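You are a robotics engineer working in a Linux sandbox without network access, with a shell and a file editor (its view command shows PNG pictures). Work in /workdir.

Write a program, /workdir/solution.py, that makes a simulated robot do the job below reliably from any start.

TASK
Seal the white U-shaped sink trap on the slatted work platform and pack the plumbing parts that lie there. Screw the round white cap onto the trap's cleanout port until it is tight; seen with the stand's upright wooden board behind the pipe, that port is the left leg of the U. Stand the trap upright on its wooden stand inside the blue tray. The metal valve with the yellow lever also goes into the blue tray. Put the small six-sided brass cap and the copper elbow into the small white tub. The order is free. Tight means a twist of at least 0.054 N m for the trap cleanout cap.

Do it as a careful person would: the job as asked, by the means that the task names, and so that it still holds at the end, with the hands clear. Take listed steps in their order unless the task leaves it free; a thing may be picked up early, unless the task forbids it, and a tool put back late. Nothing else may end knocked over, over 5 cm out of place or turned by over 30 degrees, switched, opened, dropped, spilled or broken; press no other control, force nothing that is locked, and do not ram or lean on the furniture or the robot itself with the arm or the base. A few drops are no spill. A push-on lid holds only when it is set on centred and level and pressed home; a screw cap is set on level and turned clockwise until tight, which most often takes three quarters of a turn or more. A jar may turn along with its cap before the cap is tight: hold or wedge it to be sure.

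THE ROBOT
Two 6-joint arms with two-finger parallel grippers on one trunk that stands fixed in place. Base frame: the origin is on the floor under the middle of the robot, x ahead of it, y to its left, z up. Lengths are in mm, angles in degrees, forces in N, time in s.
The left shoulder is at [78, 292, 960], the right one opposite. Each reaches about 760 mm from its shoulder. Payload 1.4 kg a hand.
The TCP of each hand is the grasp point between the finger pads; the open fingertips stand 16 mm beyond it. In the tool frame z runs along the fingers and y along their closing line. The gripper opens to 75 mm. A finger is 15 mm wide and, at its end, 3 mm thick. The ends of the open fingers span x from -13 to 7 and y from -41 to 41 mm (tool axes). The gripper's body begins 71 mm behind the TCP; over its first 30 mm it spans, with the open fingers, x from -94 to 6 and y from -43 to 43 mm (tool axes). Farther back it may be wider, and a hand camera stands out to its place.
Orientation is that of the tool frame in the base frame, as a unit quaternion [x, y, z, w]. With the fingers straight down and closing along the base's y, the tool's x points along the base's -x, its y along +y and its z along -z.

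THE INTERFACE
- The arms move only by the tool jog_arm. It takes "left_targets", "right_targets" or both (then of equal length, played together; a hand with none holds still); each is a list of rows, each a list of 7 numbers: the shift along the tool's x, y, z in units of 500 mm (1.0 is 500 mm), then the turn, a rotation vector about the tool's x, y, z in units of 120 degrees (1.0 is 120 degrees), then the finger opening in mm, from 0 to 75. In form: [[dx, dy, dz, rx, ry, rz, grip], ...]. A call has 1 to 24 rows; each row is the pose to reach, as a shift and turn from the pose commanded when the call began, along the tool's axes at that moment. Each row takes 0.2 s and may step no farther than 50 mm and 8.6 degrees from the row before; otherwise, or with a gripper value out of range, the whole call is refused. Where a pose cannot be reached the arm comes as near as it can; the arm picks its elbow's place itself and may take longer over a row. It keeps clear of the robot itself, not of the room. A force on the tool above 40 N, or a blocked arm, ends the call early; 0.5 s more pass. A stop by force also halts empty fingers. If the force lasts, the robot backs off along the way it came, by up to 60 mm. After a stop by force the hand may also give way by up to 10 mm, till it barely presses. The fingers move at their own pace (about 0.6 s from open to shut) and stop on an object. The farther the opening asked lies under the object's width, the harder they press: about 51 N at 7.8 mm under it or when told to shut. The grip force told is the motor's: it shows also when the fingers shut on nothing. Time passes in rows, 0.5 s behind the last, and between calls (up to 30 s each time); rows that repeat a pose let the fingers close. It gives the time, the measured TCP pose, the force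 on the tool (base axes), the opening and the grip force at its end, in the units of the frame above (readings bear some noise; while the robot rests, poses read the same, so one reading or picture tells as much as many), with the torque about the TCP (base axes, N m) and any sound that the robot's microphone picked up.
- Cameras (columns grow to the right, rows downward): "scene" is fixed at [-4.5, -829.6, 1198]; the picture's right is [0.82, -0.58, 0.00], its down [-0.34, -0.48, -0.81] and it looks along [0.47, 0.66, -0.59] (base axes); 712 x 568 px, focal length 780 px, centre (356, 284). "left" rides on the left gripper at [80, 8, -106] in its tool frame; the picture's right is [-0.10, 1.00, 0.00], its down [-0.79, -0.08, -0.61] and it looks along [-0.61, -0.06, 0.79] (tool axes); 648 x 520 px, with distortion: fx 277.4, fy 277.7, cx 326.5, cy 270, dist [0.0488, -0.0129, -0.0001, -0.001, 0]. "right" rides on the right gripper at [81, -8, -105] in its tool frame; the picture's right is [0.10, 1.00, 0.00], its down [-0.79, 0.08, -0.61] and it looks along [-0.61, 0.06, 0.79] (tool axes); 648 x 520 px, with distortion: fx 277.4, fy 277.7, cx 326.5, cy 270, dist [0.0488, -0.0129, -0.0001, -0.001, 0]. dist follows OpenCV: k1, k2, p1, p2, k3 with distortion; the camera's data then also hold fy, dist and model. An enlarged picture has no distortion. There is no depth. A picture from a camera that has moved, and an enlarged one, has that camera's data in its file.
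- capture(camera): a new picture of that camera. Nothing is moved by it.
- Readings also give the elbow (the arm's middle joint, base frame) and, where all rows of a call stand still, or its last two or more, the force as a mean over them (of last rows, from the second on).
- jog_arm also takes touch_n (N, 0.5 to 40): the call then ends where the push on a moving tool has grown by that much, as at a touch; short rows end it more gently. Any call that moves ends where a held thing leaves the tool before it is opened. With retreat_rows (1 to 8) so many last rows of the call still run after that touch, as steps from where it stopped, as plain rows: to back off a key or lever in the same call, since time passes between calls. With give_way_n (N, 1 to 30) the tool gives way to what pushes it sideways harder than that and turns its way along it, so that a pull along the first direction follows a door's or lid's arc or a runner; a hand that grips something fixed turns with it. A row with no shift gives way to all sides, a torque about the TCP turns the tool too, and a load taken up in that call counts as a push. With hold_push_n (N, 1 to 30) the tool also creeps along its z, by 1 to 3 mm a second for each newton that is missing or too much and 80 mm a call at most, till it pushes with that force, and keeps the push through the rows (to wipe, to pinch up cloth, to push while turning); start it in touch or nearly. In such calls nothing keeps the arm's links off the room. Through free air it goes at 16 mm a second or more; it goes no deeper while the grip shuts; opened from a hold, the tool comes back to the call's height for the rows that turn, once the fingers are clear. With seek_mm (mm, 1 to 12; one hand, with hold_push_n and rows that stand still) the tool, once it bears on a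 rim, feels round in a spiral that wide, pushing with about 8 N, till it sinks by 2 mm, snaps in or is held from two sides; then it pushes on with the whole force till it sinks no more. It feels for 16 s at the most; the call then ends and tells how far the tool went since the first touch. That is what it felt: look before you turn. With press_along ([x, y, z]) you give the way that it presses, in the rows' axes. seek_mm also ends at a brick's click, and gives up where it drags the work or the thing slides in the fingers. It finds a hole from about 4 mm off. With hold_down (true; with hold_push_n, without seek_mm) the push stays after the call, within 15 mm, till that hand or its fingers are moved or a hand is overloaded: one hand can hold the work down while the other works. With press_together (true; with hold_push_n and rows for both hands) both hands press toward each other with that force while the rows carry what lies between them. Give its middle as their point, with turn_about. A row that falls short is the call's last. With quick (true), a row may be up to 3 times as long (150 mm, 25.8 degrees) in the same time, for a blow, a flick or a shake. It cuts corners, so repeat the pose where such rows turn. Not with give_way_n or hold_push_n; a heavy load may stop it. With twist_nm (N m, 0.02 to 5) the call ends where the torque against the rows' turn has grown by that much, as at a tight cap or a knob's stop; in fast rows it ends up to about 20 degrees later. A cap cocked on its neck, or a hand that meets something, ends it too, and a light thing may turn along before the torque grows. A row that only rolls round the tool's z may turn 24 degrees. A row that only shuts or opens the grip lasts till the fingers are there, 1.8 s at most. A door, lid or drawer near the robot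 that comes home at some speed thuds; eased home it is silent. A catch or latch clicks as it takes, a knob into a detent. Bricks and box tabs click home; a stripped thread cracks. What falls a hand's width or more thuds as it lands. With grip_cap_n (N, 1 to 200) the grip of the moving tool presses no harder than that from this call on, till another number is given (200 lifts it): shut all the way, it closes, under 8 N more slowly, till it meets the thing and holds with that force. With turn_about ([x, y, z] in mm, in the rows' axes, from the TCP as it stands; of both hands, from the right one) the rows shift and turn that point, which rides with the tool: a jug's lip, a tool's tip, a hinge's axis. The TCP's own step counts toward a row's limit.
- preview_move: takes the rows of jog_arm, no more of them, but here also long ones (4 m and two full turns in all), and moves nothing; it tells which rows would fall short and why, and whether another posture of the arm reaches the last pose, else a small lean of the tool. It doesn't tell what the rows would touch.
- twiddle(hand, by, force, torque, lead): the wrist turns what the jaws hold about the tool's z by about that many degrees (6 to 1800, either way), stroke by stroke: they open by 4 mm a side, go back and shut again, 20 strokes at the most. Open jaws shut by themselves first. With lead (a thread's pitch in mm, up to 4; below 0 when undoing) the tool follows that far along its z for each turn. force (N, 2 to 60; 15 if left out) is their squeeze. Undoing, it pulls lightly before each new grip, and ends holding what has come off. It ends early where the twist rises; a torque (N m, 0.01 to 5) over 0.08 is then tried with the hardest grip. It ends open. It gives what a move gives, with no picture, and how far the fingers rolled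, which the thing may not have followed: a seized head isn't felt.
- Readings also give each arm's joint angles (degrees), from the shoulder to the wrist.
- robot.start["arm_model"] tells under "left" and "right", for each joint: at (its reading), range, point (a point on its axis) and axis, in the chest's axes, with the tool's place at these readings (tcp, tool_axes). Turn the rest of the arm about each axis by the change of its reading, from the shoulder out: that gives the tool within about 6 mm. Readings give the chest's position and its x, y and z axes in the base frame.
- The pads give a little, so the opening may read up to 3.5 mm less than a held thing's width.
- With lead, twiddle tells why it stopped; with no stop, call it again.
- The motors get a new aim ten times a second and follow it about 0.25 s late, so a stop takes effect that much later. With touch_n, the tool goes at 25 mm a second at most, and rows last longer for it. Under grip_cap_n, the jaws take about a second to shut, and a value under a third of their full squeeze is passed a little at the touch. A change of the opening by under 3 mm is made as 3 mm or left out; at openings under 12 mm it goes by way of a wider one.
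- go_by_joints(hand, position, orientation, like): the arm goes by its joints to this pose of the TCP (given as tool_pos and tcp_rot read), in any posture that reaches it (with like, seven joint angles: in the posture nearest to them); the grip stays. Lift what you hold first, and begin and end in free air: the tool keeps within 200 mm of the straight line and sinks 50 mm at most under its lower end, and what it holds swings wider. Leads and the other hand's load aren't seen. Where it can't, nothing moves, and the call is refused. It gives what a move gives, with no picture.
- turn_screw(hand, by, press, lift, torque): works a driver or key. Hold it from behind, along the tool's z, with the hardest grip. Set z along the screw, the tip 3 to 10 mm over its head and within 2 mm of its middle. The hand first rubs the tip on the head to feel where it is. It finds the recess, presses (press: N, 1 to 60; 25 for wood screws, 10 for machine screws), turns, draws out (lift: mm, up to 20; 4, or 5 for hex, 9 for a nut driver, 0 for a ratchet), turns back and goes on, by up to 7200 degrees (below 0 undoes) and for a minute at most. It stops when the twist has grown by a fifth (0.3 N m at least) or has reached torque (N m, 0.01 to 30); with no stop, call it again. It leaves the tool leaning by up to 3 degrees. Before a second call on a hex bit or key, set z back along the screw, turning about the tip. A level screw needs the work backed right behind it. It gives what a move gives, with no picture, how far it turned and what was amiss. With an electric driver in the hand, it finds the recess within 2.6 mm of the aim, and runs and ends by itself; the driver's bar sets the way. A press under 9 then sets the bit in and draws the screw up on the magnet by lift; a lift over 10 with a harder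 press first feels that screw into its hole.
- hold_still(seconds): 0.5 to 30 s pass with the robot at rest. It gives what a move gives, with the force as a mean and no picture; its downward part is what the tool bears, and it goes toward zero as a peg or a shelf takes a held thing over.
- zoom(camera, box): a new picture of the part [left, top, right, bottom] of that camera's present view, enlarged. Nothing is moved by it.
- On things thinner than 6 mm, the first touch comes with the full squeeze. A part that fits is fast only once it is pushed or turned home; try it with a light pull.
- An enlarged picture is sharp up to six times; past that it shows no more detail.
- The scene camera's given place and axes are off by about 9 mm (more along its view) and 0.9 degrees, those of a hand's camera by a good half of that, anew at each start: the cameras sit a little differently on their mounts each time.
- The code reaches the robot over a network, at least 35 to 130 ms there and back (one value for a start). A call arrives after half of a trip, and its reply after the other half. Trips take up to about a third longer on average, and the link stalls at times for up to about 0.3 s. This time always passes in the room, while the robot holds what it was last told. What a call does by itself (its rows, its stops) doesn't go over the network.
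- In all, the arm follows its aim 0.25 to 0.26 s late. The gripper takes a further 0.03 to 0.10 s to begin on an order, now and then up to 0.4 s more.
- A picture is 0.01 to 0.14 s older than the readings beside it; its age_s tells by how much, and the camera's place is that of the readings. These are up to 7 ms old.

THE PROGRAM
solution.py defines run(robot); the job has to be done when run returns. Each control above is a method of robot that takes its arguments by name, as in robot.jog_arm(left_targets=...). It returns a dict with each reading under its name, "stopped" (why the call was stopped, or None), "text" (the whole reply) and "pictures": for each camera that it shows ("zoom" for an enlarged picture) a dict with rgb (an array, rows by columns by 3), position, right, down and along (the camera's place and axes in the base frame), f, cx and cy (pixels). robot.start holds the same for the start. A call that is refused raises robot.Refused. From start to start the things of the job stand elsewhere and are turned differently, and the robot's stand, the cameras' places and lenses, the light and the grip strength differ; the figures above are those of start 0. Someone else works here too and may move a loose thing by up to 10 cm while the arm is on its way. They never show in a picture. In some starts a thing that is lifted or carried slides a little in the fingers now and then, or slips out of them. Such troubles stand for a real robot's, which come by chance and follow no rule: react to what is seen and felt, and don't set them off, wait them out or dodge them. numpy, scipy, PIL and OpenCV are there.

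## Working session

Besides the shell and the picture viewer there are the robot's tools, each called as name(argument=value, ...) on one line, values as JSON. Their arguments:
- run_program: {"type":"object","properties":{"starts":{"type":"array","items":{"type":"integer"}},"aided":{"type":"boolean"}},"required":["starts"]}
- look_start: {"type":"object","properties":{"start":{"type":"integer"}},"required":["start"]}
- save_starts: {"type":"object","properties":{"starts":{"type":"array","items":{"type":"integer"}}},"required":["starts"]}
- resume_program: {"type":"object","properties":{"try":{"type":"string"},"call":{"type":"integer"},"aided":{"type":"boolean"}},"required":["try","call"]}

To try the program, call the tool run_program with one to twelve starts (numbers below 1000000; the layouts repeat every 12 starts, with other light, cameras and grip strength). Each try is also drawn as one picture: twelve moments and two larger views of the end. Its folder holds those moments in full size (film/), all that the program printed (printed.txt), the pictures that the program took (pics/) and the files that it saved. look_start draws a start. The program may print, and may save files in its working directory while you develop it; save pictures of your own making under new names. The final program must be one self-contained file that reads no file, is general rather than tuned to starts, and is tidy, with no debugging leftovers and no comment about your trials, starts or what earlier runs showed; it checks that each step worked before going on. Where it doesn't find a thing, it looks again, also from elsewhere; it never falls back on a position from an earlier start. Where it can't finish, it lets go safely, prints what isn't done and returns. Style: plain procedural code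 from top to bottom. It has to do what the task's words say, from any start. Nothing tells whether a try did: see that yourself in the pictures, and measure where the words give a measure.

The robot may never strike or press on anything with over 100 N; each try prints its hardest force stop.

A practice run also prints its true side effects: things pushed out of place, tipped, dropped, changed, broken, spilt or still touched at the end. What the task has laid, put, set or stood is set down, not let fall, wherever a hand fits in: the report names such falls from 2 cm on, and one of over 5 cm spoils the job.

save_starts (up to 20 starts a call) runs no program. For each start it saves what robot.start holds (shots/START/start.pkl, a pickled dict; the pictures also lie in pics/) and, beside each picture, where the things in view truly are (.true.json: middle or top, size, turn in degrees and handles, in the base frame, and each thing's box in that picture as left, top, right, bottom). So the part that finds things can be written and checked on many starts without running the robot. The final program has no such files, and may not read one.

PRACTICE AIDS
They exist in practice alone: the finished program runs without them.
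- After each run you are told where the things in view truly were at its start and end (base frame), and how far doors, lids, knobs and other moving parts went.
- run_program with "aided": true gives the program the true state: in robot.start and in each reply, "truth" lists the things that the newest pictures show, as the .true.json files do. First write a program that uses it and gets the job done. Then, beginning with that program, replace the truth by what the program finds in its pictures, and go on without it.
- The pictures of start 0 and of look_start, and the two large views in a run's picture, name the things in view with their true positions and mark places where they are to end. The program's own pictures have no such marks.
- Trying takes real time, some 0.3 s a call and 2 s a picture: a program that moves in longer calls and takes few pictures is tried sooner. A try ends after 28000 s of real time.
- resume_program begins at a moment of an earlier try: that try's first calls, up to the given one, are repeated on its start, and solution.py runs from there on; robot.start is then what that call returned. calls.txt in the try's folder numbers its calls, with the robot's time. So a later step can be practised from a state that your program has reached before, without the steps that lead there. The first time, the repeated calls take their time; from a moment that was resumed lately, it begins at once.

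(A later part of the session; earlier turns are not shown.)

run_program(starts=[112,113,114,115,116,117,118,119,120,121,122,123])

```text
start 112: the program ran to its end; ended at 522 s after 237 calls; force stops 0; side effects: none; picture: runs/046_start112/film.png
truly, at the start (base frame, mm): sink trap middle [499.0, -101.0, 565.0], turned -102.0 degrees; parts tray top [425.0, -307.0, 503.0], turned 3.0 degrees; brass test cap middle [508.0, 75.0, 510.0], turned 35.0 degrees; small white tub middle [556.0, 376.0, 525.0], turned -149.0 degrees; copper elbow middle [443.0, 380.0, 512.0], turned 140.0 degrees; ball valve middle [639.0, 58.0, 522.0], turned 179.0 degrees; parts tray middle [425.0, -307.0, 530.0], turned 3.0 degrees; trap cleanout cap middle [420.0, 30.0, 509.0], turned 0.0 degrees; ball valve lever middle [624.0, 58.0, 548.0], turned to -0.0 degrees (shut 90.0, open 0.0); work platform middle [503.0, -51.0, 460.0], turned 90.0 degrees
truly, at the end (base frame, mm): sink trap middle [400.0, -296.0, 569.0], turned 2.0 degrees; parts tray top [425.0, -307.0, 503.0], turned 2.0 degrees; brass test cap middle [569.0, 385.0, 514.0], turned 90.0 degrees; small white tub middle [556.0, 376.0, 525.0], turned -150.0 degrees; copper elbow middle [541.0, 357.0, 516.0], turned 33.0 degrees; ball valve middle [502.0, -307.0, 526.0], turned -102.0 degrees; parts tray middle [425.0, -307.0, 530.0], turned 2.0 degrees; trap cleanout cap middle [393.0, -296.0, 643.0], turned -178.0 degrees; ball valve lever middle [499.0, -322.0, 552.0], turned to 0.0 degrees (shut 90.0, open 0.0)
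truly, parts that move: ball valve lever turns from 90 (shut) to 0 (open) degrees: -0 at the start, -0 to -0 on the way, 0 at the end; work platform far legs turns from 0 (shut) to 104 (open) degrees: -0 at the start, -0 to -0 on the way, -0 at the end; slim return base door turns from 0 (shut) to 105 (open) degrees: 0 at the start, 0 to 0 on the way, 0 at the end; inner pantry tall right door turns from 0 (shut) to 95 (open) degrees: 0 at the start, 0 to 0 on the way, 0 at the end; work platform near legs turns from 0 (shut) to 104 (open) degrees: -0 at the start, -0 to -0 on the way, -0 at the end
All done.

start 113: the program ran to its end; ended at 491 s after 225 calls; force stops 0; side effects: none; picture: runs/046_start113/film.png
truly, at the start (base frame, mm): sink trap middle [595.0, -106.0, 565.0], turned 110.0 degrees; parts tray top [466.0, -370.0, 503.0], turned 117.0 degrees; brass test cap middle [359.0, 85.0, 510.0], turned 110.0 degrees; small white tub middle [618.0, 257.0, 525.0], turned -114.0 degrees; copper elbow middle [376.0, 165.0, 512.0], turned -124.0 degrees; ball valve middle [523.0, 100.0, 522.0], turned -137.0 degrees; parts tray middle [466.0, -370.0, 530.0], turned 117.0 degrees; ball valve lever middle [512.0, 90.0, 548.0], turned to 0.0 degrees (shut 90.0, open 0.0); trap cleanout cap middle [420.0, 30.0, 509.0], turned 0.0 degrees; work platform middle [503.0, -51.0, 460.0], turned 90.0 degrees
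truly, at the end (base frame, mm): sink trap middle [463.0, -347.0, 569.0], turned -62.0 degrees; parts tray top [466.0, -370.0, 503.0], turned 117.0 degrees; brass test cap middle [620.0, 277.0, 514.0], turned -129.0 degrees; small white tub middle [617.0, 257.0, 525.0], turned -114.0 degrees; copper elbow middle [608.0, 239.0, 516.0], turned 146.0 degrees; ball valve middle [509.0, -439.0, 526.0], turned -168.0 degrees; parts tray middle [466.0, -370.0, 530.0], turned 117.0 degrees; trap cleanout cap middle [459.0, -341.0, 643.0], turned -92.0 degrees; ball valve lever middle [494.0, -442.0, 552.0], turned to 0.0 degrees (shut 90.0, open 0.0)
truly, parts that move: ball valve lever turns from 90 (shut) to 0 (open) degrees: 0 at the start, 0 to 0 on the way, 0 at the end; inner pantry tall left door turns from 0 (shut) to 95 (open) degrees: 0 at the start, 0 to 0 on the way, 0 at the end; work platform far legs turns from 0 (shut) to 104 (open) degrees: -0 at the start, -0 to -0 on the way, -0 at the end; inner pantry tall right door turns from 0 (shut) to 95 (open) degrees: 0 at the start, 0 to 0 on the way, 0 at the end; work platform near legs turns from 0 (shut) to 104 (open) degrees: -0 at the start, -0 to -0 on the way, -0 at the end; outer pantry tall left door turns from 0 (shut) to 95 (open) degrees: 0 at the start, 0 to 0 on the way, 0 at the end
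All done.

start 114: the program ran to its end; ended at 542 s after 247 calls; force stops 0; side effects: none; picture: runs/046_start114/film.png
truly, at the start (base frame, mm): sink trap middle [514.0, -152.0, 565.0], turned 117.0 degrees; parts tray top [518.0, -398.0, 503.0], turned 172.0 degrees; brass test cap middle [510.0, 91.0, 510.0], turned 110.0 degrees; small white tub middle [526.0, 272.0, 525.0], turned 33.0 degrees; copper elbow middle [371.0, 230.0, 512.0], turned -153.0 degrees; ball valve middle [634.0, 32.0, 522.0], turned -2.0 degrees; parts tray middle [518.0, -398.0, 530.0], turned 172.0 degrees; trap cleanout cap middle [420.0, 30.0, 509.0], turned 0.0 degrees; ball valve lever middle [649.0, 31.0, 548.0], turned to 0.0 degrees (shut 90.0, open 0.0); work platform middle [503.0, -51.0, 460.0], turned 90.0 degrees
truly, at the end (base frame, mm): sink trap middle [540.0, -417.0, 569.0], turned 172.0 degrees; parts tray top [518.0, -398.0, 503.0], turned 172.0 degrees; brass test cap middle [545.0, 288.0, 514.0], turned 154.0 degrees; small white tub middle [526.0, 272.0, 525.0], turned 33.0 degrees; copper elbow middle [511.0, 269.0, 516.0], turned 122.0 degrees; ball valve middle [444.0, -375.0, 526.0], turned -98.0 degrees; parts tray middle [518.0, -398.0, 530.0], turned 172.0 degrees; ball valve lever middle [442.0, -390.0, 552.0], turned to 0.0 degrees (shut 90.0, open 0.0); trap cleanout cap middle [547.0, -419.0, 643.0], turned -143.0 degrees
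truly, parts that move: ball valve lever turns from 90 (shut) to 0 (open) degrees: 0 at the start, 0 to 0 on the way, 0 at the end; work platform far legs turns from 0 (shut) to 104 (open) degrees: -0 at the start, -0 to -0 on the way, -0 at the end; inner pantry tall left door turns from 0 (shut) to 95 (open) degrees: 0 at the start, 0 to 0 on the way, 0 at the end; inner pantry tall right door turns from 0 (shut) to 95 (open) degrees: 0 at the start, 0 to 0 on the way, 0 at the end; work platform near legs turns from 0 (shut) to 104 (open) degrees: -0 at the start, -0 to -0 on the way, -0 at the end
All done.

start 115: the program ran to its end; ended at 699 s after 317 calls; force stops 0; side effects: none; picture: runs/046_start115/film.png
truly, at the start (base frame, mm): sink trap middle [463.0, -151.0, 565.0], turned -106.0 degrees; parts tray top [644.0, -340.0, 503.0], turned 179.0 degrees; brass test cap middle [511.0, 80.0, 510.0], turned 71.0 degrees; small white tub middle [631.0, 307.0, 525.0], turned 31.0 degrees; copper elbow middle [485.0, 183.0, 512.0], turned 54.0 degrees; ball valve middle [663.0, 61.0, 522.0], turned -121.0 degrees; parts tray middle [644.0, -340.0, 530.0], turned 179.0 degrees; trap cleanout cap middle [470.0, -20.0, 509.0], turned 0.0 degrees; work platform middle [553.0, -101.0, 460.0], turned 90.0 degrees; ball valve lever middle [655.0, 48.0, 548.0], turned to 0.0 degrees (shut 90.0, open 0.0)
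truly, at the end (base frame, mm): sink trap middle [675.0, -361.0, 569.0], turned 179.0 degrees; parts tray top [642.0, -340.0, 503.0], turned 179.0 degrees; brass test cap middle [603.0, 303.0, 514.0], turned 151.0 degrees; small white tub middle [631.0, 307.0, 525.0], turned 30.0 degrees; copper elbow middle [639.0, 325.0, 516.0], turned 25.0 degrees; ball valve middle [572.0, -319.0, 526.0], turned -121.0 degrees; parts tray middle [642.0, -340.0, 530.0], turned 179.0 degrees; ball valve lever middle [565.0, -332.0, 552.0], turned to 0.0 degrees (shut 90.0, open 0.0)
truly, parts that move: ball valve lever turns from 90 (shut) to 0 (open) degrees: 0 at the start, 0 to 0 on the way, 0 at the end; work platform far legs turns from 0 (shut) to 104 (open) degrees: -0 at the start, -0 to -0 on the way, -0 at the end; inner pantry tall left door turns from 0 (shut) to 95 (open) degrees: 0 at the start, 0 to 0 on the way, 0 at the end; inner pantry tall right door turns from 0 (shut) to 95 (open) degrees: 0 at the start, 0 to 0 on the way, 0 at the end; outer pantry tall left door turns from 0 (shut) to 95 (open) degrees: 0 at the start, 0 to 0 on the way, 0 at the end; outer pantry tall right door turns from 0 (shut) to 95 (open) degrees: 0 at the start, 0 to 0 on the way, 0 at the end
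Trouble: the valve has slipped out
Trouble: the valve has to be taken another way
All done.

start 116: the program ran to its end; ended at 481 s after 228 calls; force stops 0; side effects: none; picture: runs/046_start116/film.png
truly, at the start (base frame, mm): sink trap middle [501.0, -59.0, 565.0], turned -76.0 degrees; parts tray top [556.0, -377.0, 503.0], turned 115.0 degrees; brass test cap middle [362.0, 195.0, 510.0], turned -170.0 degrees; small white tub middle [555.0, 302.0, 525.0], turned -110.0 degrees; copper elbow middle [444.0, 212.0, 512.0], turned -148.0 degrees; ball valve middle [583.0, 105.0, 522.0], turned 32.0 degrees; parts tray middle [556.0, -377.0, 530.0], turned 115.0 degrees; trap cleanout cap middle [420.0, 80.0, 509.0], turned 0.0 degrees; ball valve lever middle [596.0, 113.0, 548.0], turned to 0.0 degrees (shut 90.0, open 0.0); work platform middle [503.0, -1.0, 460.0], turned 90.0 degrees
truly, at the end (base frame, mm): sink trap middle [551.0, -357.0, 569.0], turned -65.0 degrees; parts tray top [556.0, -377.0, 503.0], turned 115.0 degrees; brass test cap middle [539.0, 278.0, 514.0], turned -111.0 degrees; small white tub middle [555.0, 302.0, 525.0], turned -110.0 degrees; copper elbow middle [559.0, 317.0, 516.0], turned -110.0 degrees; ball valve middle [581.0, -451.0, 526.0], turned 9.0 degrees; parts tray middle [556.0, -377.0, 530.0], turned 115.0 degrees; trap cleanout cap middle [548.0, -351.0, 643.0], turned 69.0 degrees; ball valve lever middle [596.0, -449.0, 552.0], turned to 0.0 degrees (shut 90.0, open 0.0)
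truly, parts that move: ball valve lever turns from 90 (shut) to 0 (open) degrees: 0 at the start, 0 to 0 on the way, 0 at the end; work platform far legs turns from 0 (shut) to 104 (open) degrees: -0 at the start, -0 to -0 on the way, -0 at the end; work platform near legs turns from 0 (shut) to 104 (open) degrees: -0 at the start, -0 to -0 on the way, -0 at the end; outer pantry tall right door turns from 0 (shut) to 95 (open) degrees: 0 at the start, 0 to 0 on the way, 0 at the end
All done.

start 117: the program ran to its end; ended at 434 s after 204 calls; force stops 0; side effects: none; picture: runs/046_start117/film.png
truly, at the start (base frame, mm): sink trap middle [550.0, -98.0, 565.0], turned 65.0 degrees; parts tray top [428.0, -443.0, 503.0], turned 73.0 degrees; brass test cap middle [412.0, 53.0, 510.0], turned 144.0 degrees; small white tub middle [488.0, 199.0, 525.0], turned 89.0 degrees; copper elbow middle [406.0, 175.0, 512.0], turned -5.0 degrees; ball valve middle [489.0, 100.0, 522.0], turned -176.0 degrees; parts tray middle [428.0, -443.0, 530.0], turned 73.0 degrees; ball valve lever middle [474.0, 99.0, 548.0], turned to 0.0 degrees (shut 90.0, open 0.0); trap cleanout cap middle [420.0, -20.0, 509.0], turned 0.0 degrees; work platform middle [503.0, -101.0, 460.0], turned 90.0 degrees
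truly, at the end (base frame, mm): sink trap middle [447.0, -412.0, 569.0], turned -106.0 degrees; parts tray top [428.0, -443.0, 503.0], turned 74.0 degrees; brass test cap middle [485.0, 176.0, 514.0], turned -31.0 degrees; small white tub middle [488.0, 199.0, 525.0], turned 89.0 degrees; copper elbow middle [496.0, 218.0, 516.0], turned -1.0 degrees; ball valve middle [424.0, -515.0, 526.0], turned 149.0 degrees; parts tray middle [428.0, -443.0, 530.0], turned 74.0 degrees; trap cleanout cap middle [449.0, -404.0, 643.0], turned 29.0 degrees; ball valve lever middle [411.0, -507.0, 552.0], turned to 0.0 degrees (shut 90.0, open 0.0)
truly, parts that move: ball valve lever turns from 90 (shut) to 0 (open) degrees: 0 at the start, 0 to 0 on the way, 0 at the end; work platform far legs turns from 0 (shut) to 104 (open) degrees: -0 at the start, -0 to -0 on the way, -0 at the end; work platform near legs turns from 0 (shut) to 104 (open) degrees: -0 at the start, -0 to -0 on the way, -0 at the end
All done.

start 118: the program ran to its end; ended at 530 s after 246 calls; force stops 0; side effects: none; picture: runs/046_start118/film.png
truly, at the start (base frame, mm): sink trap middle [511.0, -105.0, 565.0], turned 42.0 degrees; parts tray top [536.0, -336.0, 503.0], turned 8.0 degrees; brass test cap middle [304.0, 196.0, 510.0], turned -27.0 degrees; small white tub middle [413.0, 278.0, 525.0], turned -27.0 degrees; copper elbow middle [375.0, 108.0, 512.0], turned -129.0 degrees; ball valve middle [563.0, 92.0, 522.0], turned -157.0 degrees; parts tray middle [536.0, -336.0, 530.0], turned 8.0 degrees; ball valve lever middle [549.0, 86.0, 548.0], turned to -0.0 degrees (shut 90.0, open 0.0); trap cleanout cap middle [370.0, -20.0, 509.0], turned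 0.0 degrees; work platform middle [453.0, -101.0, 460.0], turned 90.0 degrees
truly, at the end (base frame, mm): sink trap middle [562.0, -330.0, 569.0], turned 22.0 degrees; parts tray top [536.0, -336.0, 503.0], turned 8.0 degrees; brass test cap middle [388.0, 288.0, 514.0], turned -72.0 degrees; small white tub middle [413.0, 278.0, 525.0], turned -27.0 degrees; copper elbow middle [430.0, 273.0, 517.0], turned -115.0 degrees; ball valve middle [468.0, -354.0, 526.0], turned 114.0 degrees; parts tray middle [536.0, -336.0, 530.0], turned 8.0 degrees; ball valve lever middle [462.0, -341.0, 552.0], turned to 0.0 degrees (shut 90.0, open 0.0); trap cleanout cap middle [555.0, -333.0, 643.0], turned -113.0 degrees
truly, parts that move: ball valve lever turns from 90 (shut) to 0 (open) degrees: -0 at the start, -0 to -0 on the way, 0 at the end; work platform far legs turns from 0 (shut) to 104 (open) degrees: -0 at the start, -0 to -0 on the way, -0 at the end; inner pantry tall right door turns from 0 (shut) to 95 (open) degrees: 0 at the start, 0 to 0 on the way, 0 at the end; inner pantry tall left door turns from 0 (shut) to 95 (open) degrees: 0 at the start, 0 to 0 on the way, 0 at the end; outer pantry tall left door turns from 0 (shut) to 95 (open) degrees: 0 at the start, 0 to 0 on the way, 0 at the end
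Trouble: the valve has to be taken another way
All done.

start 119: the program ran to its end; ended at 615 s after 269 calls; force stops 0; side effects: none; picture: runs/046_start119/film.png
truly, at the start (base frame, mm): sink trap middle [385.0, -116.0, 565.0], turned -12.0 degrees; parts tray top [479.0, -328.0, 503.0], turned 13.0 degrees; brass test cap middle [305.0, 124.0, 510.0], turned -97.0 degrees; small white tub middle [345.0, 264.0, 525.0], turned 0.0 degrees; copper elbow middle [335.0, 377.0, 513.0], turned 46.0 degrees; ball valve middle [549.0, 153.0, 522.0], turned 98.0 degrees; parts tray middle [479.0, -328.0, 530.0], turned 13.0 degrees; ball valve lever middle [547.0, 168.0, 548.0], turned to 0.0 degrees (shut 90.0, open 0.0); trap cleanout cap middle [370.0, 30.0, 509.0], turned 0.0 degrees; work platform middle [453.0, -51.0, 460.0], turned 90.0 degrees
truly, at the end (base frame, mm): sink trap middle [512.0, -329.0, 569.0], turned -167.0 degrees; parts tray top [479.0, -328.0, 503.0], turned 13.0 degrees; brass test cap middle [314.0, 264.0, 514.0], turned -120.0 degrees; small white tub middle [345.0, 264.0, 525.0], turned 0.0 degrees; copper elbow middle [363.0, 264.0, 517.0], turned -180.0 degrees; ball valve middle [410.0, -339.0, 526.0], turned 89.0 degrees; parts tray middle [479.0, -328.0, 530.0], turned 13.0 degrees; ball valve lever middle [410.0, -324.0, 552.0], turned to 0.0 degrees (shut 90.0, open 0.0); trap cleanout cap middle [520.0, -328.0, 643.0], turned 59.0 degrees
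truly, parts that move: ball valve lever turns from 90 (shut) to 0 (open) degrees: 0 at the start, 0 to 0 on the way, 0 at the end; inner pantry tall right door turns from 0 (shut) to 95 (open) degrees: 0 at the start, 0 to 0 on the way, 0 at the end; work platform far legs turns from 0 (shut) to 104 (open) degrees: -0 at the start, -0 to -0 on the way, -0 at the end; inner pantry tall left door turns from 0 (shut) to 95 (open) degrees: 0 at the start, 0 to 0 on the way, 0 at the end; outer pantry tall left door turns from 0 (shut) to 95 (open) degrees: 0 at the start, 0 to 0 on the way, 0 at the end
Trouble: the valve has slipped out
Trouble: the valve has slipped out
All done.

start 120: the program ran to its end; ended at 492 s after 237 calls; force stops 0; side effects: none; picture: runs/046_start120/film.png
truly, at the start (base frame, mm): sink trap middle [451.0, -105.0, 565.0], turned -79.0 degrees; parts tray top [581.0, -391.0, 503.0], turned -78.0 degrees; brass test cap middle [356.0, 226.0, 510.0], turned 83.0 degrees; small white tub middle [636.0, 260.0, 525.0], turned 179.0 degrees; copper elbow middle [371.0, 144.0, 512.0], turned -54.0 degrees; ball valve middle [564.0, 124.0, 522.0], turned -19.0 degrees; parts tray middle [581.0, -391.0, 530.0], turned -78.0 degrees; trap cleanout cap middle [420.0, 30.0, 509.0], turned 0.0 degrees; ball valve lever middle [578.0, 119.0, 548.0], turned to 0.0 degrees (shut 90.0, open 0.0); work platform middle [503.0, -51.0, 460.0], turned 90.0 degrees
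truly, at the end (base frame, mm): sink trap middle [584.0, -360.0, 569.0], turned -77.0 degrees; brass test cap middle [648.0, 261.0, 514.0], turned 178.0 degrees; small white tub middle [635.0, 259.0, 525.0], turned 179.0 degrees; copper elbow middle [634.0, 245.0, 517.0], turned -85.0 degrees; ball valve middle [600.0, -461.0, 526.0], turned -3.0 degrees; parts tray middle [581.0, -391.0, 530.0], turned -78.0 degrees; trap cleanout cap middle [583.0, -353.0, 643.0], turned 155.0 degrees
truly, parts that move: ball valve lever turns from 90 (shut) to 0 (open) degrees: 0 at the start, 0 to 0 on the way, 0 at the end; inner pantry tall left door turns from 0 (shut) to 95 (open) degrees: 0 at the start, 0 to 0 on the way, 0 at the end; work platform far legs turns from 0 (shut) to 104 (open) degrees: -0 at the start, -0 to -0 on the way, -0 at the end; inner pantry tall right door turns from 0 (shut) to 95 (open) degrees: 0 at the start, 0 to 0 on the way, 0 at the end; work platform near legs turns from 0 (shut) to 104 (open) degrees: -0 at the start, -0 to -0 on the way, -0 at the end; outer pantry tall right door turns from 0 (shut) to 95 (open) degrees: 0 at the start, 0 to 0 on the way, 0 at the end; outer pantry tall left door turns from 0 (shut) to 95 (open) degrees: 0 at the start, 0 to 0 on the way, 0 at the end
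All done.

start 121: the program ran to its end; ended at 601 s after 255 calls; force stops 0; side effects: none; picture: runs/046_start121/film.png
truly, at the start (base frame, mm): sink trap middle [541.0, -108.0, 565.0], turned -69.0 degrees; parts tray top [583.0, -265.0, 503.0], turned -178.0 degrees; brass test cap middle [452.0, 134.0, 510.0], turned -178.0 degrees; small white tub middle [594.0, 250.0, 525.0], turned 141.0 degrees; copper elbow middle [469.0, 357.0, 513.0], turned -169.0 degrees; ball valve middle [565.0, 50.0, 522.0], turned 56.0 degrees; parts tray middle [583.0, -265.0, 530.0], turned -178.0 degrees; trap cleanout cap middle [420.0, 30.0, 509.0], turned 0.0 degrees; ball valve lever middle [573.0, 62.0, 548.0], turned to 0.0 degrees (shut 90.0, open 0.0); work platform middle [503.0, -51.0, 460.0], turned 90.0 degrees
truly, at the end (base frame, mm): sink trap middle [611.0, -278.0, 569.0], turned -178.0 degrees; parts tray top [583.0, -265.0, 503.0], turned -178.0 degrees; brass test cap middle [610.0, 238.0, 514.0], turned 141.0 degrees; small white tub middle [594.0, 250.0, 525.0], turned 141.0 degrees; copper elbow middle [578.0, 263.0, 516.0], turned -41.0 degrees; ball valve middle [509.0, -277.0, 526.0], turned 77.0 degrees; parts tray middle [583.0, -265.0, 530.0], turned -178.0 degrees; ball valve lever middle [512.0, -263.0, 552.0], turned to 0.0 degrees (shut 90.0, open 0.0); trap cleanout cap middle [618.0, -278.0, 643.0], turned 2.0 degrees
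truly, parts that move: ball valve lever turns from 90 (shut) to 0 (open) degrees: 0 at the start, 0 to 0 on the way, 0 at the end; work platform far legs turns from 0 (shut) to 104 (open) degrees: -0 at the start, -0 to -0 on the way, -0 at the end; inner pantry tall left door turns from 0 (shut) to 95 (open) degrees: 0 at the start, 0 to 0 on the way, 0 at the end; inner pantry tall right door turns from 0 (shut) to 95 (open) degrees: 0 at the start, 0 to 0 on the way, 0 at the end; outer pantry tall left door turns from 0 (shut) to 95 (open) degrees: 0 at the start, 0 to 0 on the way, 0 at the end
Trouble: the valve is not where it was
All done.

start 122: the program ran to its end; ended at 545 s after 247 calls; force stops 0; side effects: none; picture: runs/046_start122/film.png
truly, at the start (base frame, mm): sink trap middle [568.0, -11.0, 565.0], turned 150.0 degrees; parts tray top [472.0, -216.0, 503.0], turned -170.0 degrees; brass test cap middle [544.0, 198.0, 510.0], turned 82.0 degrees; small white tub middle [583.0, 405.0, 525.0], turned 108.0 degrees; copper elbow middle [444.0, 351.0, 512.0], turned -161.0 degrees; ball valve middle [526.0, 130.0, 522.0], turned -18.0 degrees; parts tray middle [472.0, -216.0, 530.0], turned -170.0 degrees; ball valve lever middle [540.0, 125.0, 548.0], turned to 0.0 degrees (shut 90.0, open 0.0); trap cleanout cap middle [420.0, 80.0, 509.0], turned 0.0 degrees; work platform middle [503.0, -1.0, 460.0], turned 90.0 degrees
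truly, at the end (base frame, mm): sink trap middle [497.0, -224.0, 569.0], turned -171.0 degrees; parts tray top [471.0, -215.0, 503.0], turned -170.0 degrees; brass test cap middle [556.0, 414.0, 514.0], turned 138.0 degrees; small white tub middle [581.0, 405.0, 525.0], turned 109.0 degrees; copper elbow middle [587.0, 389.0, 516.0], turned -162.0 degrees; ball valve middle [394.0, -225.0, 526.0], turned -83.0 degrees; parts tray middle [471.0, -215.0, 530.0], turned -170.0 degrees; ball valve lever middle [395.0, -240.0, 552.0], turned to 0.0 degrees (shut 90.0, open 0.0); trap cleanout cap middle [505.0, -223.0, 643.0], turned 122.0 degrees
truly, parts that move: ball valve lever turns from 90 (shut) to 0 (open) degrees: 0 at the start, 0 to 0 on the way, 0 at the end; work platform far legs turns from 0 (shut) to 104 (open) degrees: -0 at the start, -0 to -0 on the way, -0 at the end; slim return base door turns from 0 (shut) to 105 (open) degrees: 0 at the start, 0 to 0 on the way, 0 at the end; inner pantry tall left door turns from 0 (shut) to 95 (open) degrees: 0 at the start, 0 to 0 on the way, 0 at the end; inner pantry tall right door turns from 0 (shut) to 95 (open) degrees: 0 at the start, 0 to 0 on the way, 0 at the end
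All done.

start 123: the program ran to its end; ended at 523 s after 233 calls; force stops 0; side effects: none; picture: runs/046_start123/film.png
truly, at the start (base frame, mm): sink trap middle [425.0, -57.0, 565.0], turned -98.0 degrees; parts tray top [554.0, -365.0, 503.0], turned -18.0 degrees; brass test cap middle [436.0, 229.0, 510.0], turned -55.0 degrees; small white tub middle [561.0, 353.0, 525.0], turned -30.0 degrees; copper elbow middle [369.0, 318.0, 512.0], turned 41.0 degrees; ball valve middle [589.0, 174.0, 522.0], turned -167.0 degrees; parts tray middle [554.0, -365.0, 530.0], turned -18.0 degrees; ball valve lever middle [575.0, 171.0, 548.0], turned to 0.0 degrees (shut 90.0, open 0.0); trap cleanout cap middle [420.0, 80.0, 509.0], turned 0.0 degrees; work platform middle [503.0, -1.0, 460.0], turned 90.0 degrees
truly, at the end (base frame, mm): sink trap middle [572.0, -374.0, 569.0], turned 162.0 degrees; parts tray top [554.0, -365.0, 503.0], turned -18.0 degrees; brass test cap middle [582.0, 341.0, 514.0], turned -89.0 degrees; small white tub middle [561.0, 352.0, 525.0], turned -30.0 degrees; copper elbow middle [540.0, 357.0, 516.0], turned -14.0 degrees; ball valve middle [477.0, -317.0, 526.0], turned -99.0 degrees; parts tray middle [554.0, -365.0, 530.0], turned -18.0 degrees; ball valve lever middle [474.0, -331.0, 552.0], turned to 0.0 degrees (shut 90.0, open 0.0); trap cleanout cap middle [579.0, -377.0, 643.0], turned 170.0 degrees
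truly, parts that move: ball valve lever turns from 90 (shut) to 0 (open) degrees: 0 at the start, 0 to 0 on the way, 0 at the end; work platform far legs turns from 0 (shut) to 104 (open) degrees: -0 at the start, -0 to -0 on the way, -0 at the end; inner pantry tall left door turns from 0 (shut) to 95 (open) degrees: 0 at the start, 0 to 0 on the way, 0 at the end; inner pantry tall right door turns from 0 (shut) to 95 (open) degrees: 0 at the start, 0 to 0 on the way, 0 at the end; work platform near legs turns from 0 (shut) to 104 (open) degrees: -0 at the start, -0 to -0 on the way, -0 at the end; outer pantry tall right door turns from 0 (shut) to 95 (open) degrees: 0 at the start, 0 to 0 on the way, 0 at the end
All done.
```

View /workdir/runs/046_start115/film.png

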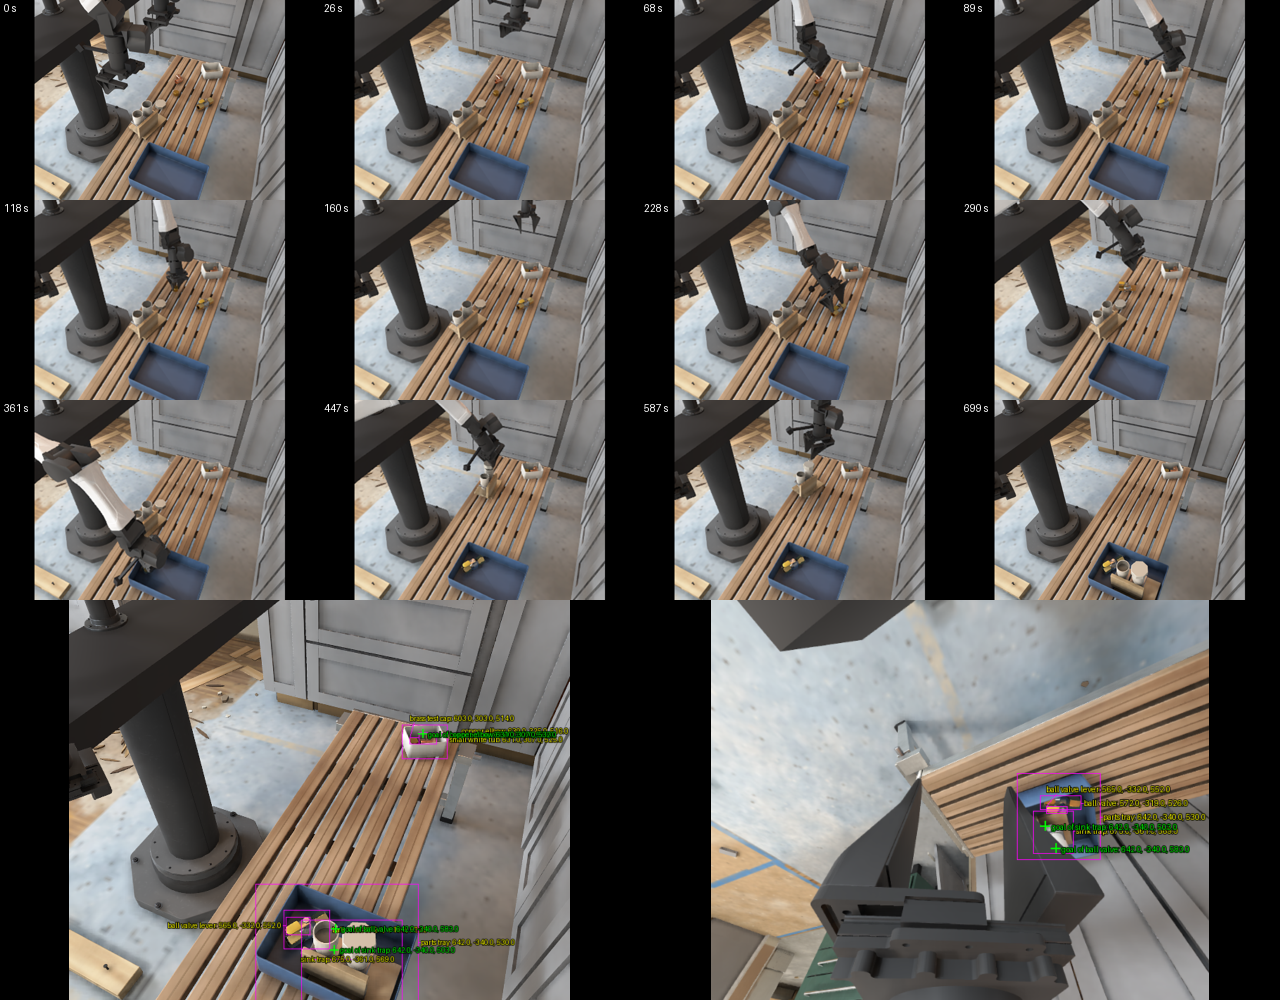

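```bash
cd /workdir; ls runs/046_start115 runs/046_start115/film; ls runs/046_start115/pics | tail -4; tail -3 runs/046_start115/calls.txt; cat runs/046_start119/printed.txt; cat dev/loose.py
```

```text
runs/046_start115:
calls.txt
film
film.png
pics
printed.txt
solution.py

runs/046_start115/film:
00_0s.png
01_26s.png
02_68s.png
03_89s.png
04_118s.png
05_160s.png
06_228s.png
07_290s.png
08_361s.png
09_447s.png
10_587s.png
11_699s.png
358_left.json
358_left.png
362_right.json
362_right.png
315 694.3 s jog_arm
316 694.4 s capture
317 698.9 s jog_arm
Trouble: the valve has slipped out
Trouble: the valve has slipped out
All done.
import sys,pickle,numpy as np
for run in sys.argv[1:]:
    log=pickle.load(open(run+'/log.pkl','rb')); rows=[]
    for i,(n,k,r) in enumerate(log):
        if not isinstance(r,dict): continue
        t={x['name']:x for x in r.get('truth') or [] if 'centre' in x}
        a,b=t.get('trap cleanout cap'),t.get('sink trap')
        if a and b and np.hypot(*(np.subtract(a['centre'],b['centre'])[:2]))<12 and a['centre'][2]-b['centre'][2]<84:
            rows.append((i,a['yaw']-b['yaw'],a['centre'][2]-b['centre'][2],b['yaw'],r.get('right_wrist_torque',[0,0,0])[2],r.get('left_wrist_torque',[0,0,0])[2]))
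    rows=np.array(rows,float); rel=-np.degrees(np.unwrap(np.radians(rows[:,1]))); rel-=rel[0]; k=rel.argmax()
    first=np.flatnonzero(rel>rel[k]-3)[0]
    print(run[-7:],f'max turn {rel[k]:.0f} at call {rows[k,0]:.0f}, at end {rel[-1]:.0f} (call {rows[-1,0]:.0f}/{len(log)}), dz {rows[0,2]:.0f}->{rows[-1,2]:.0f}; torque z at stop',rows[first:first+4,4:].round(2).T.tolist())
```

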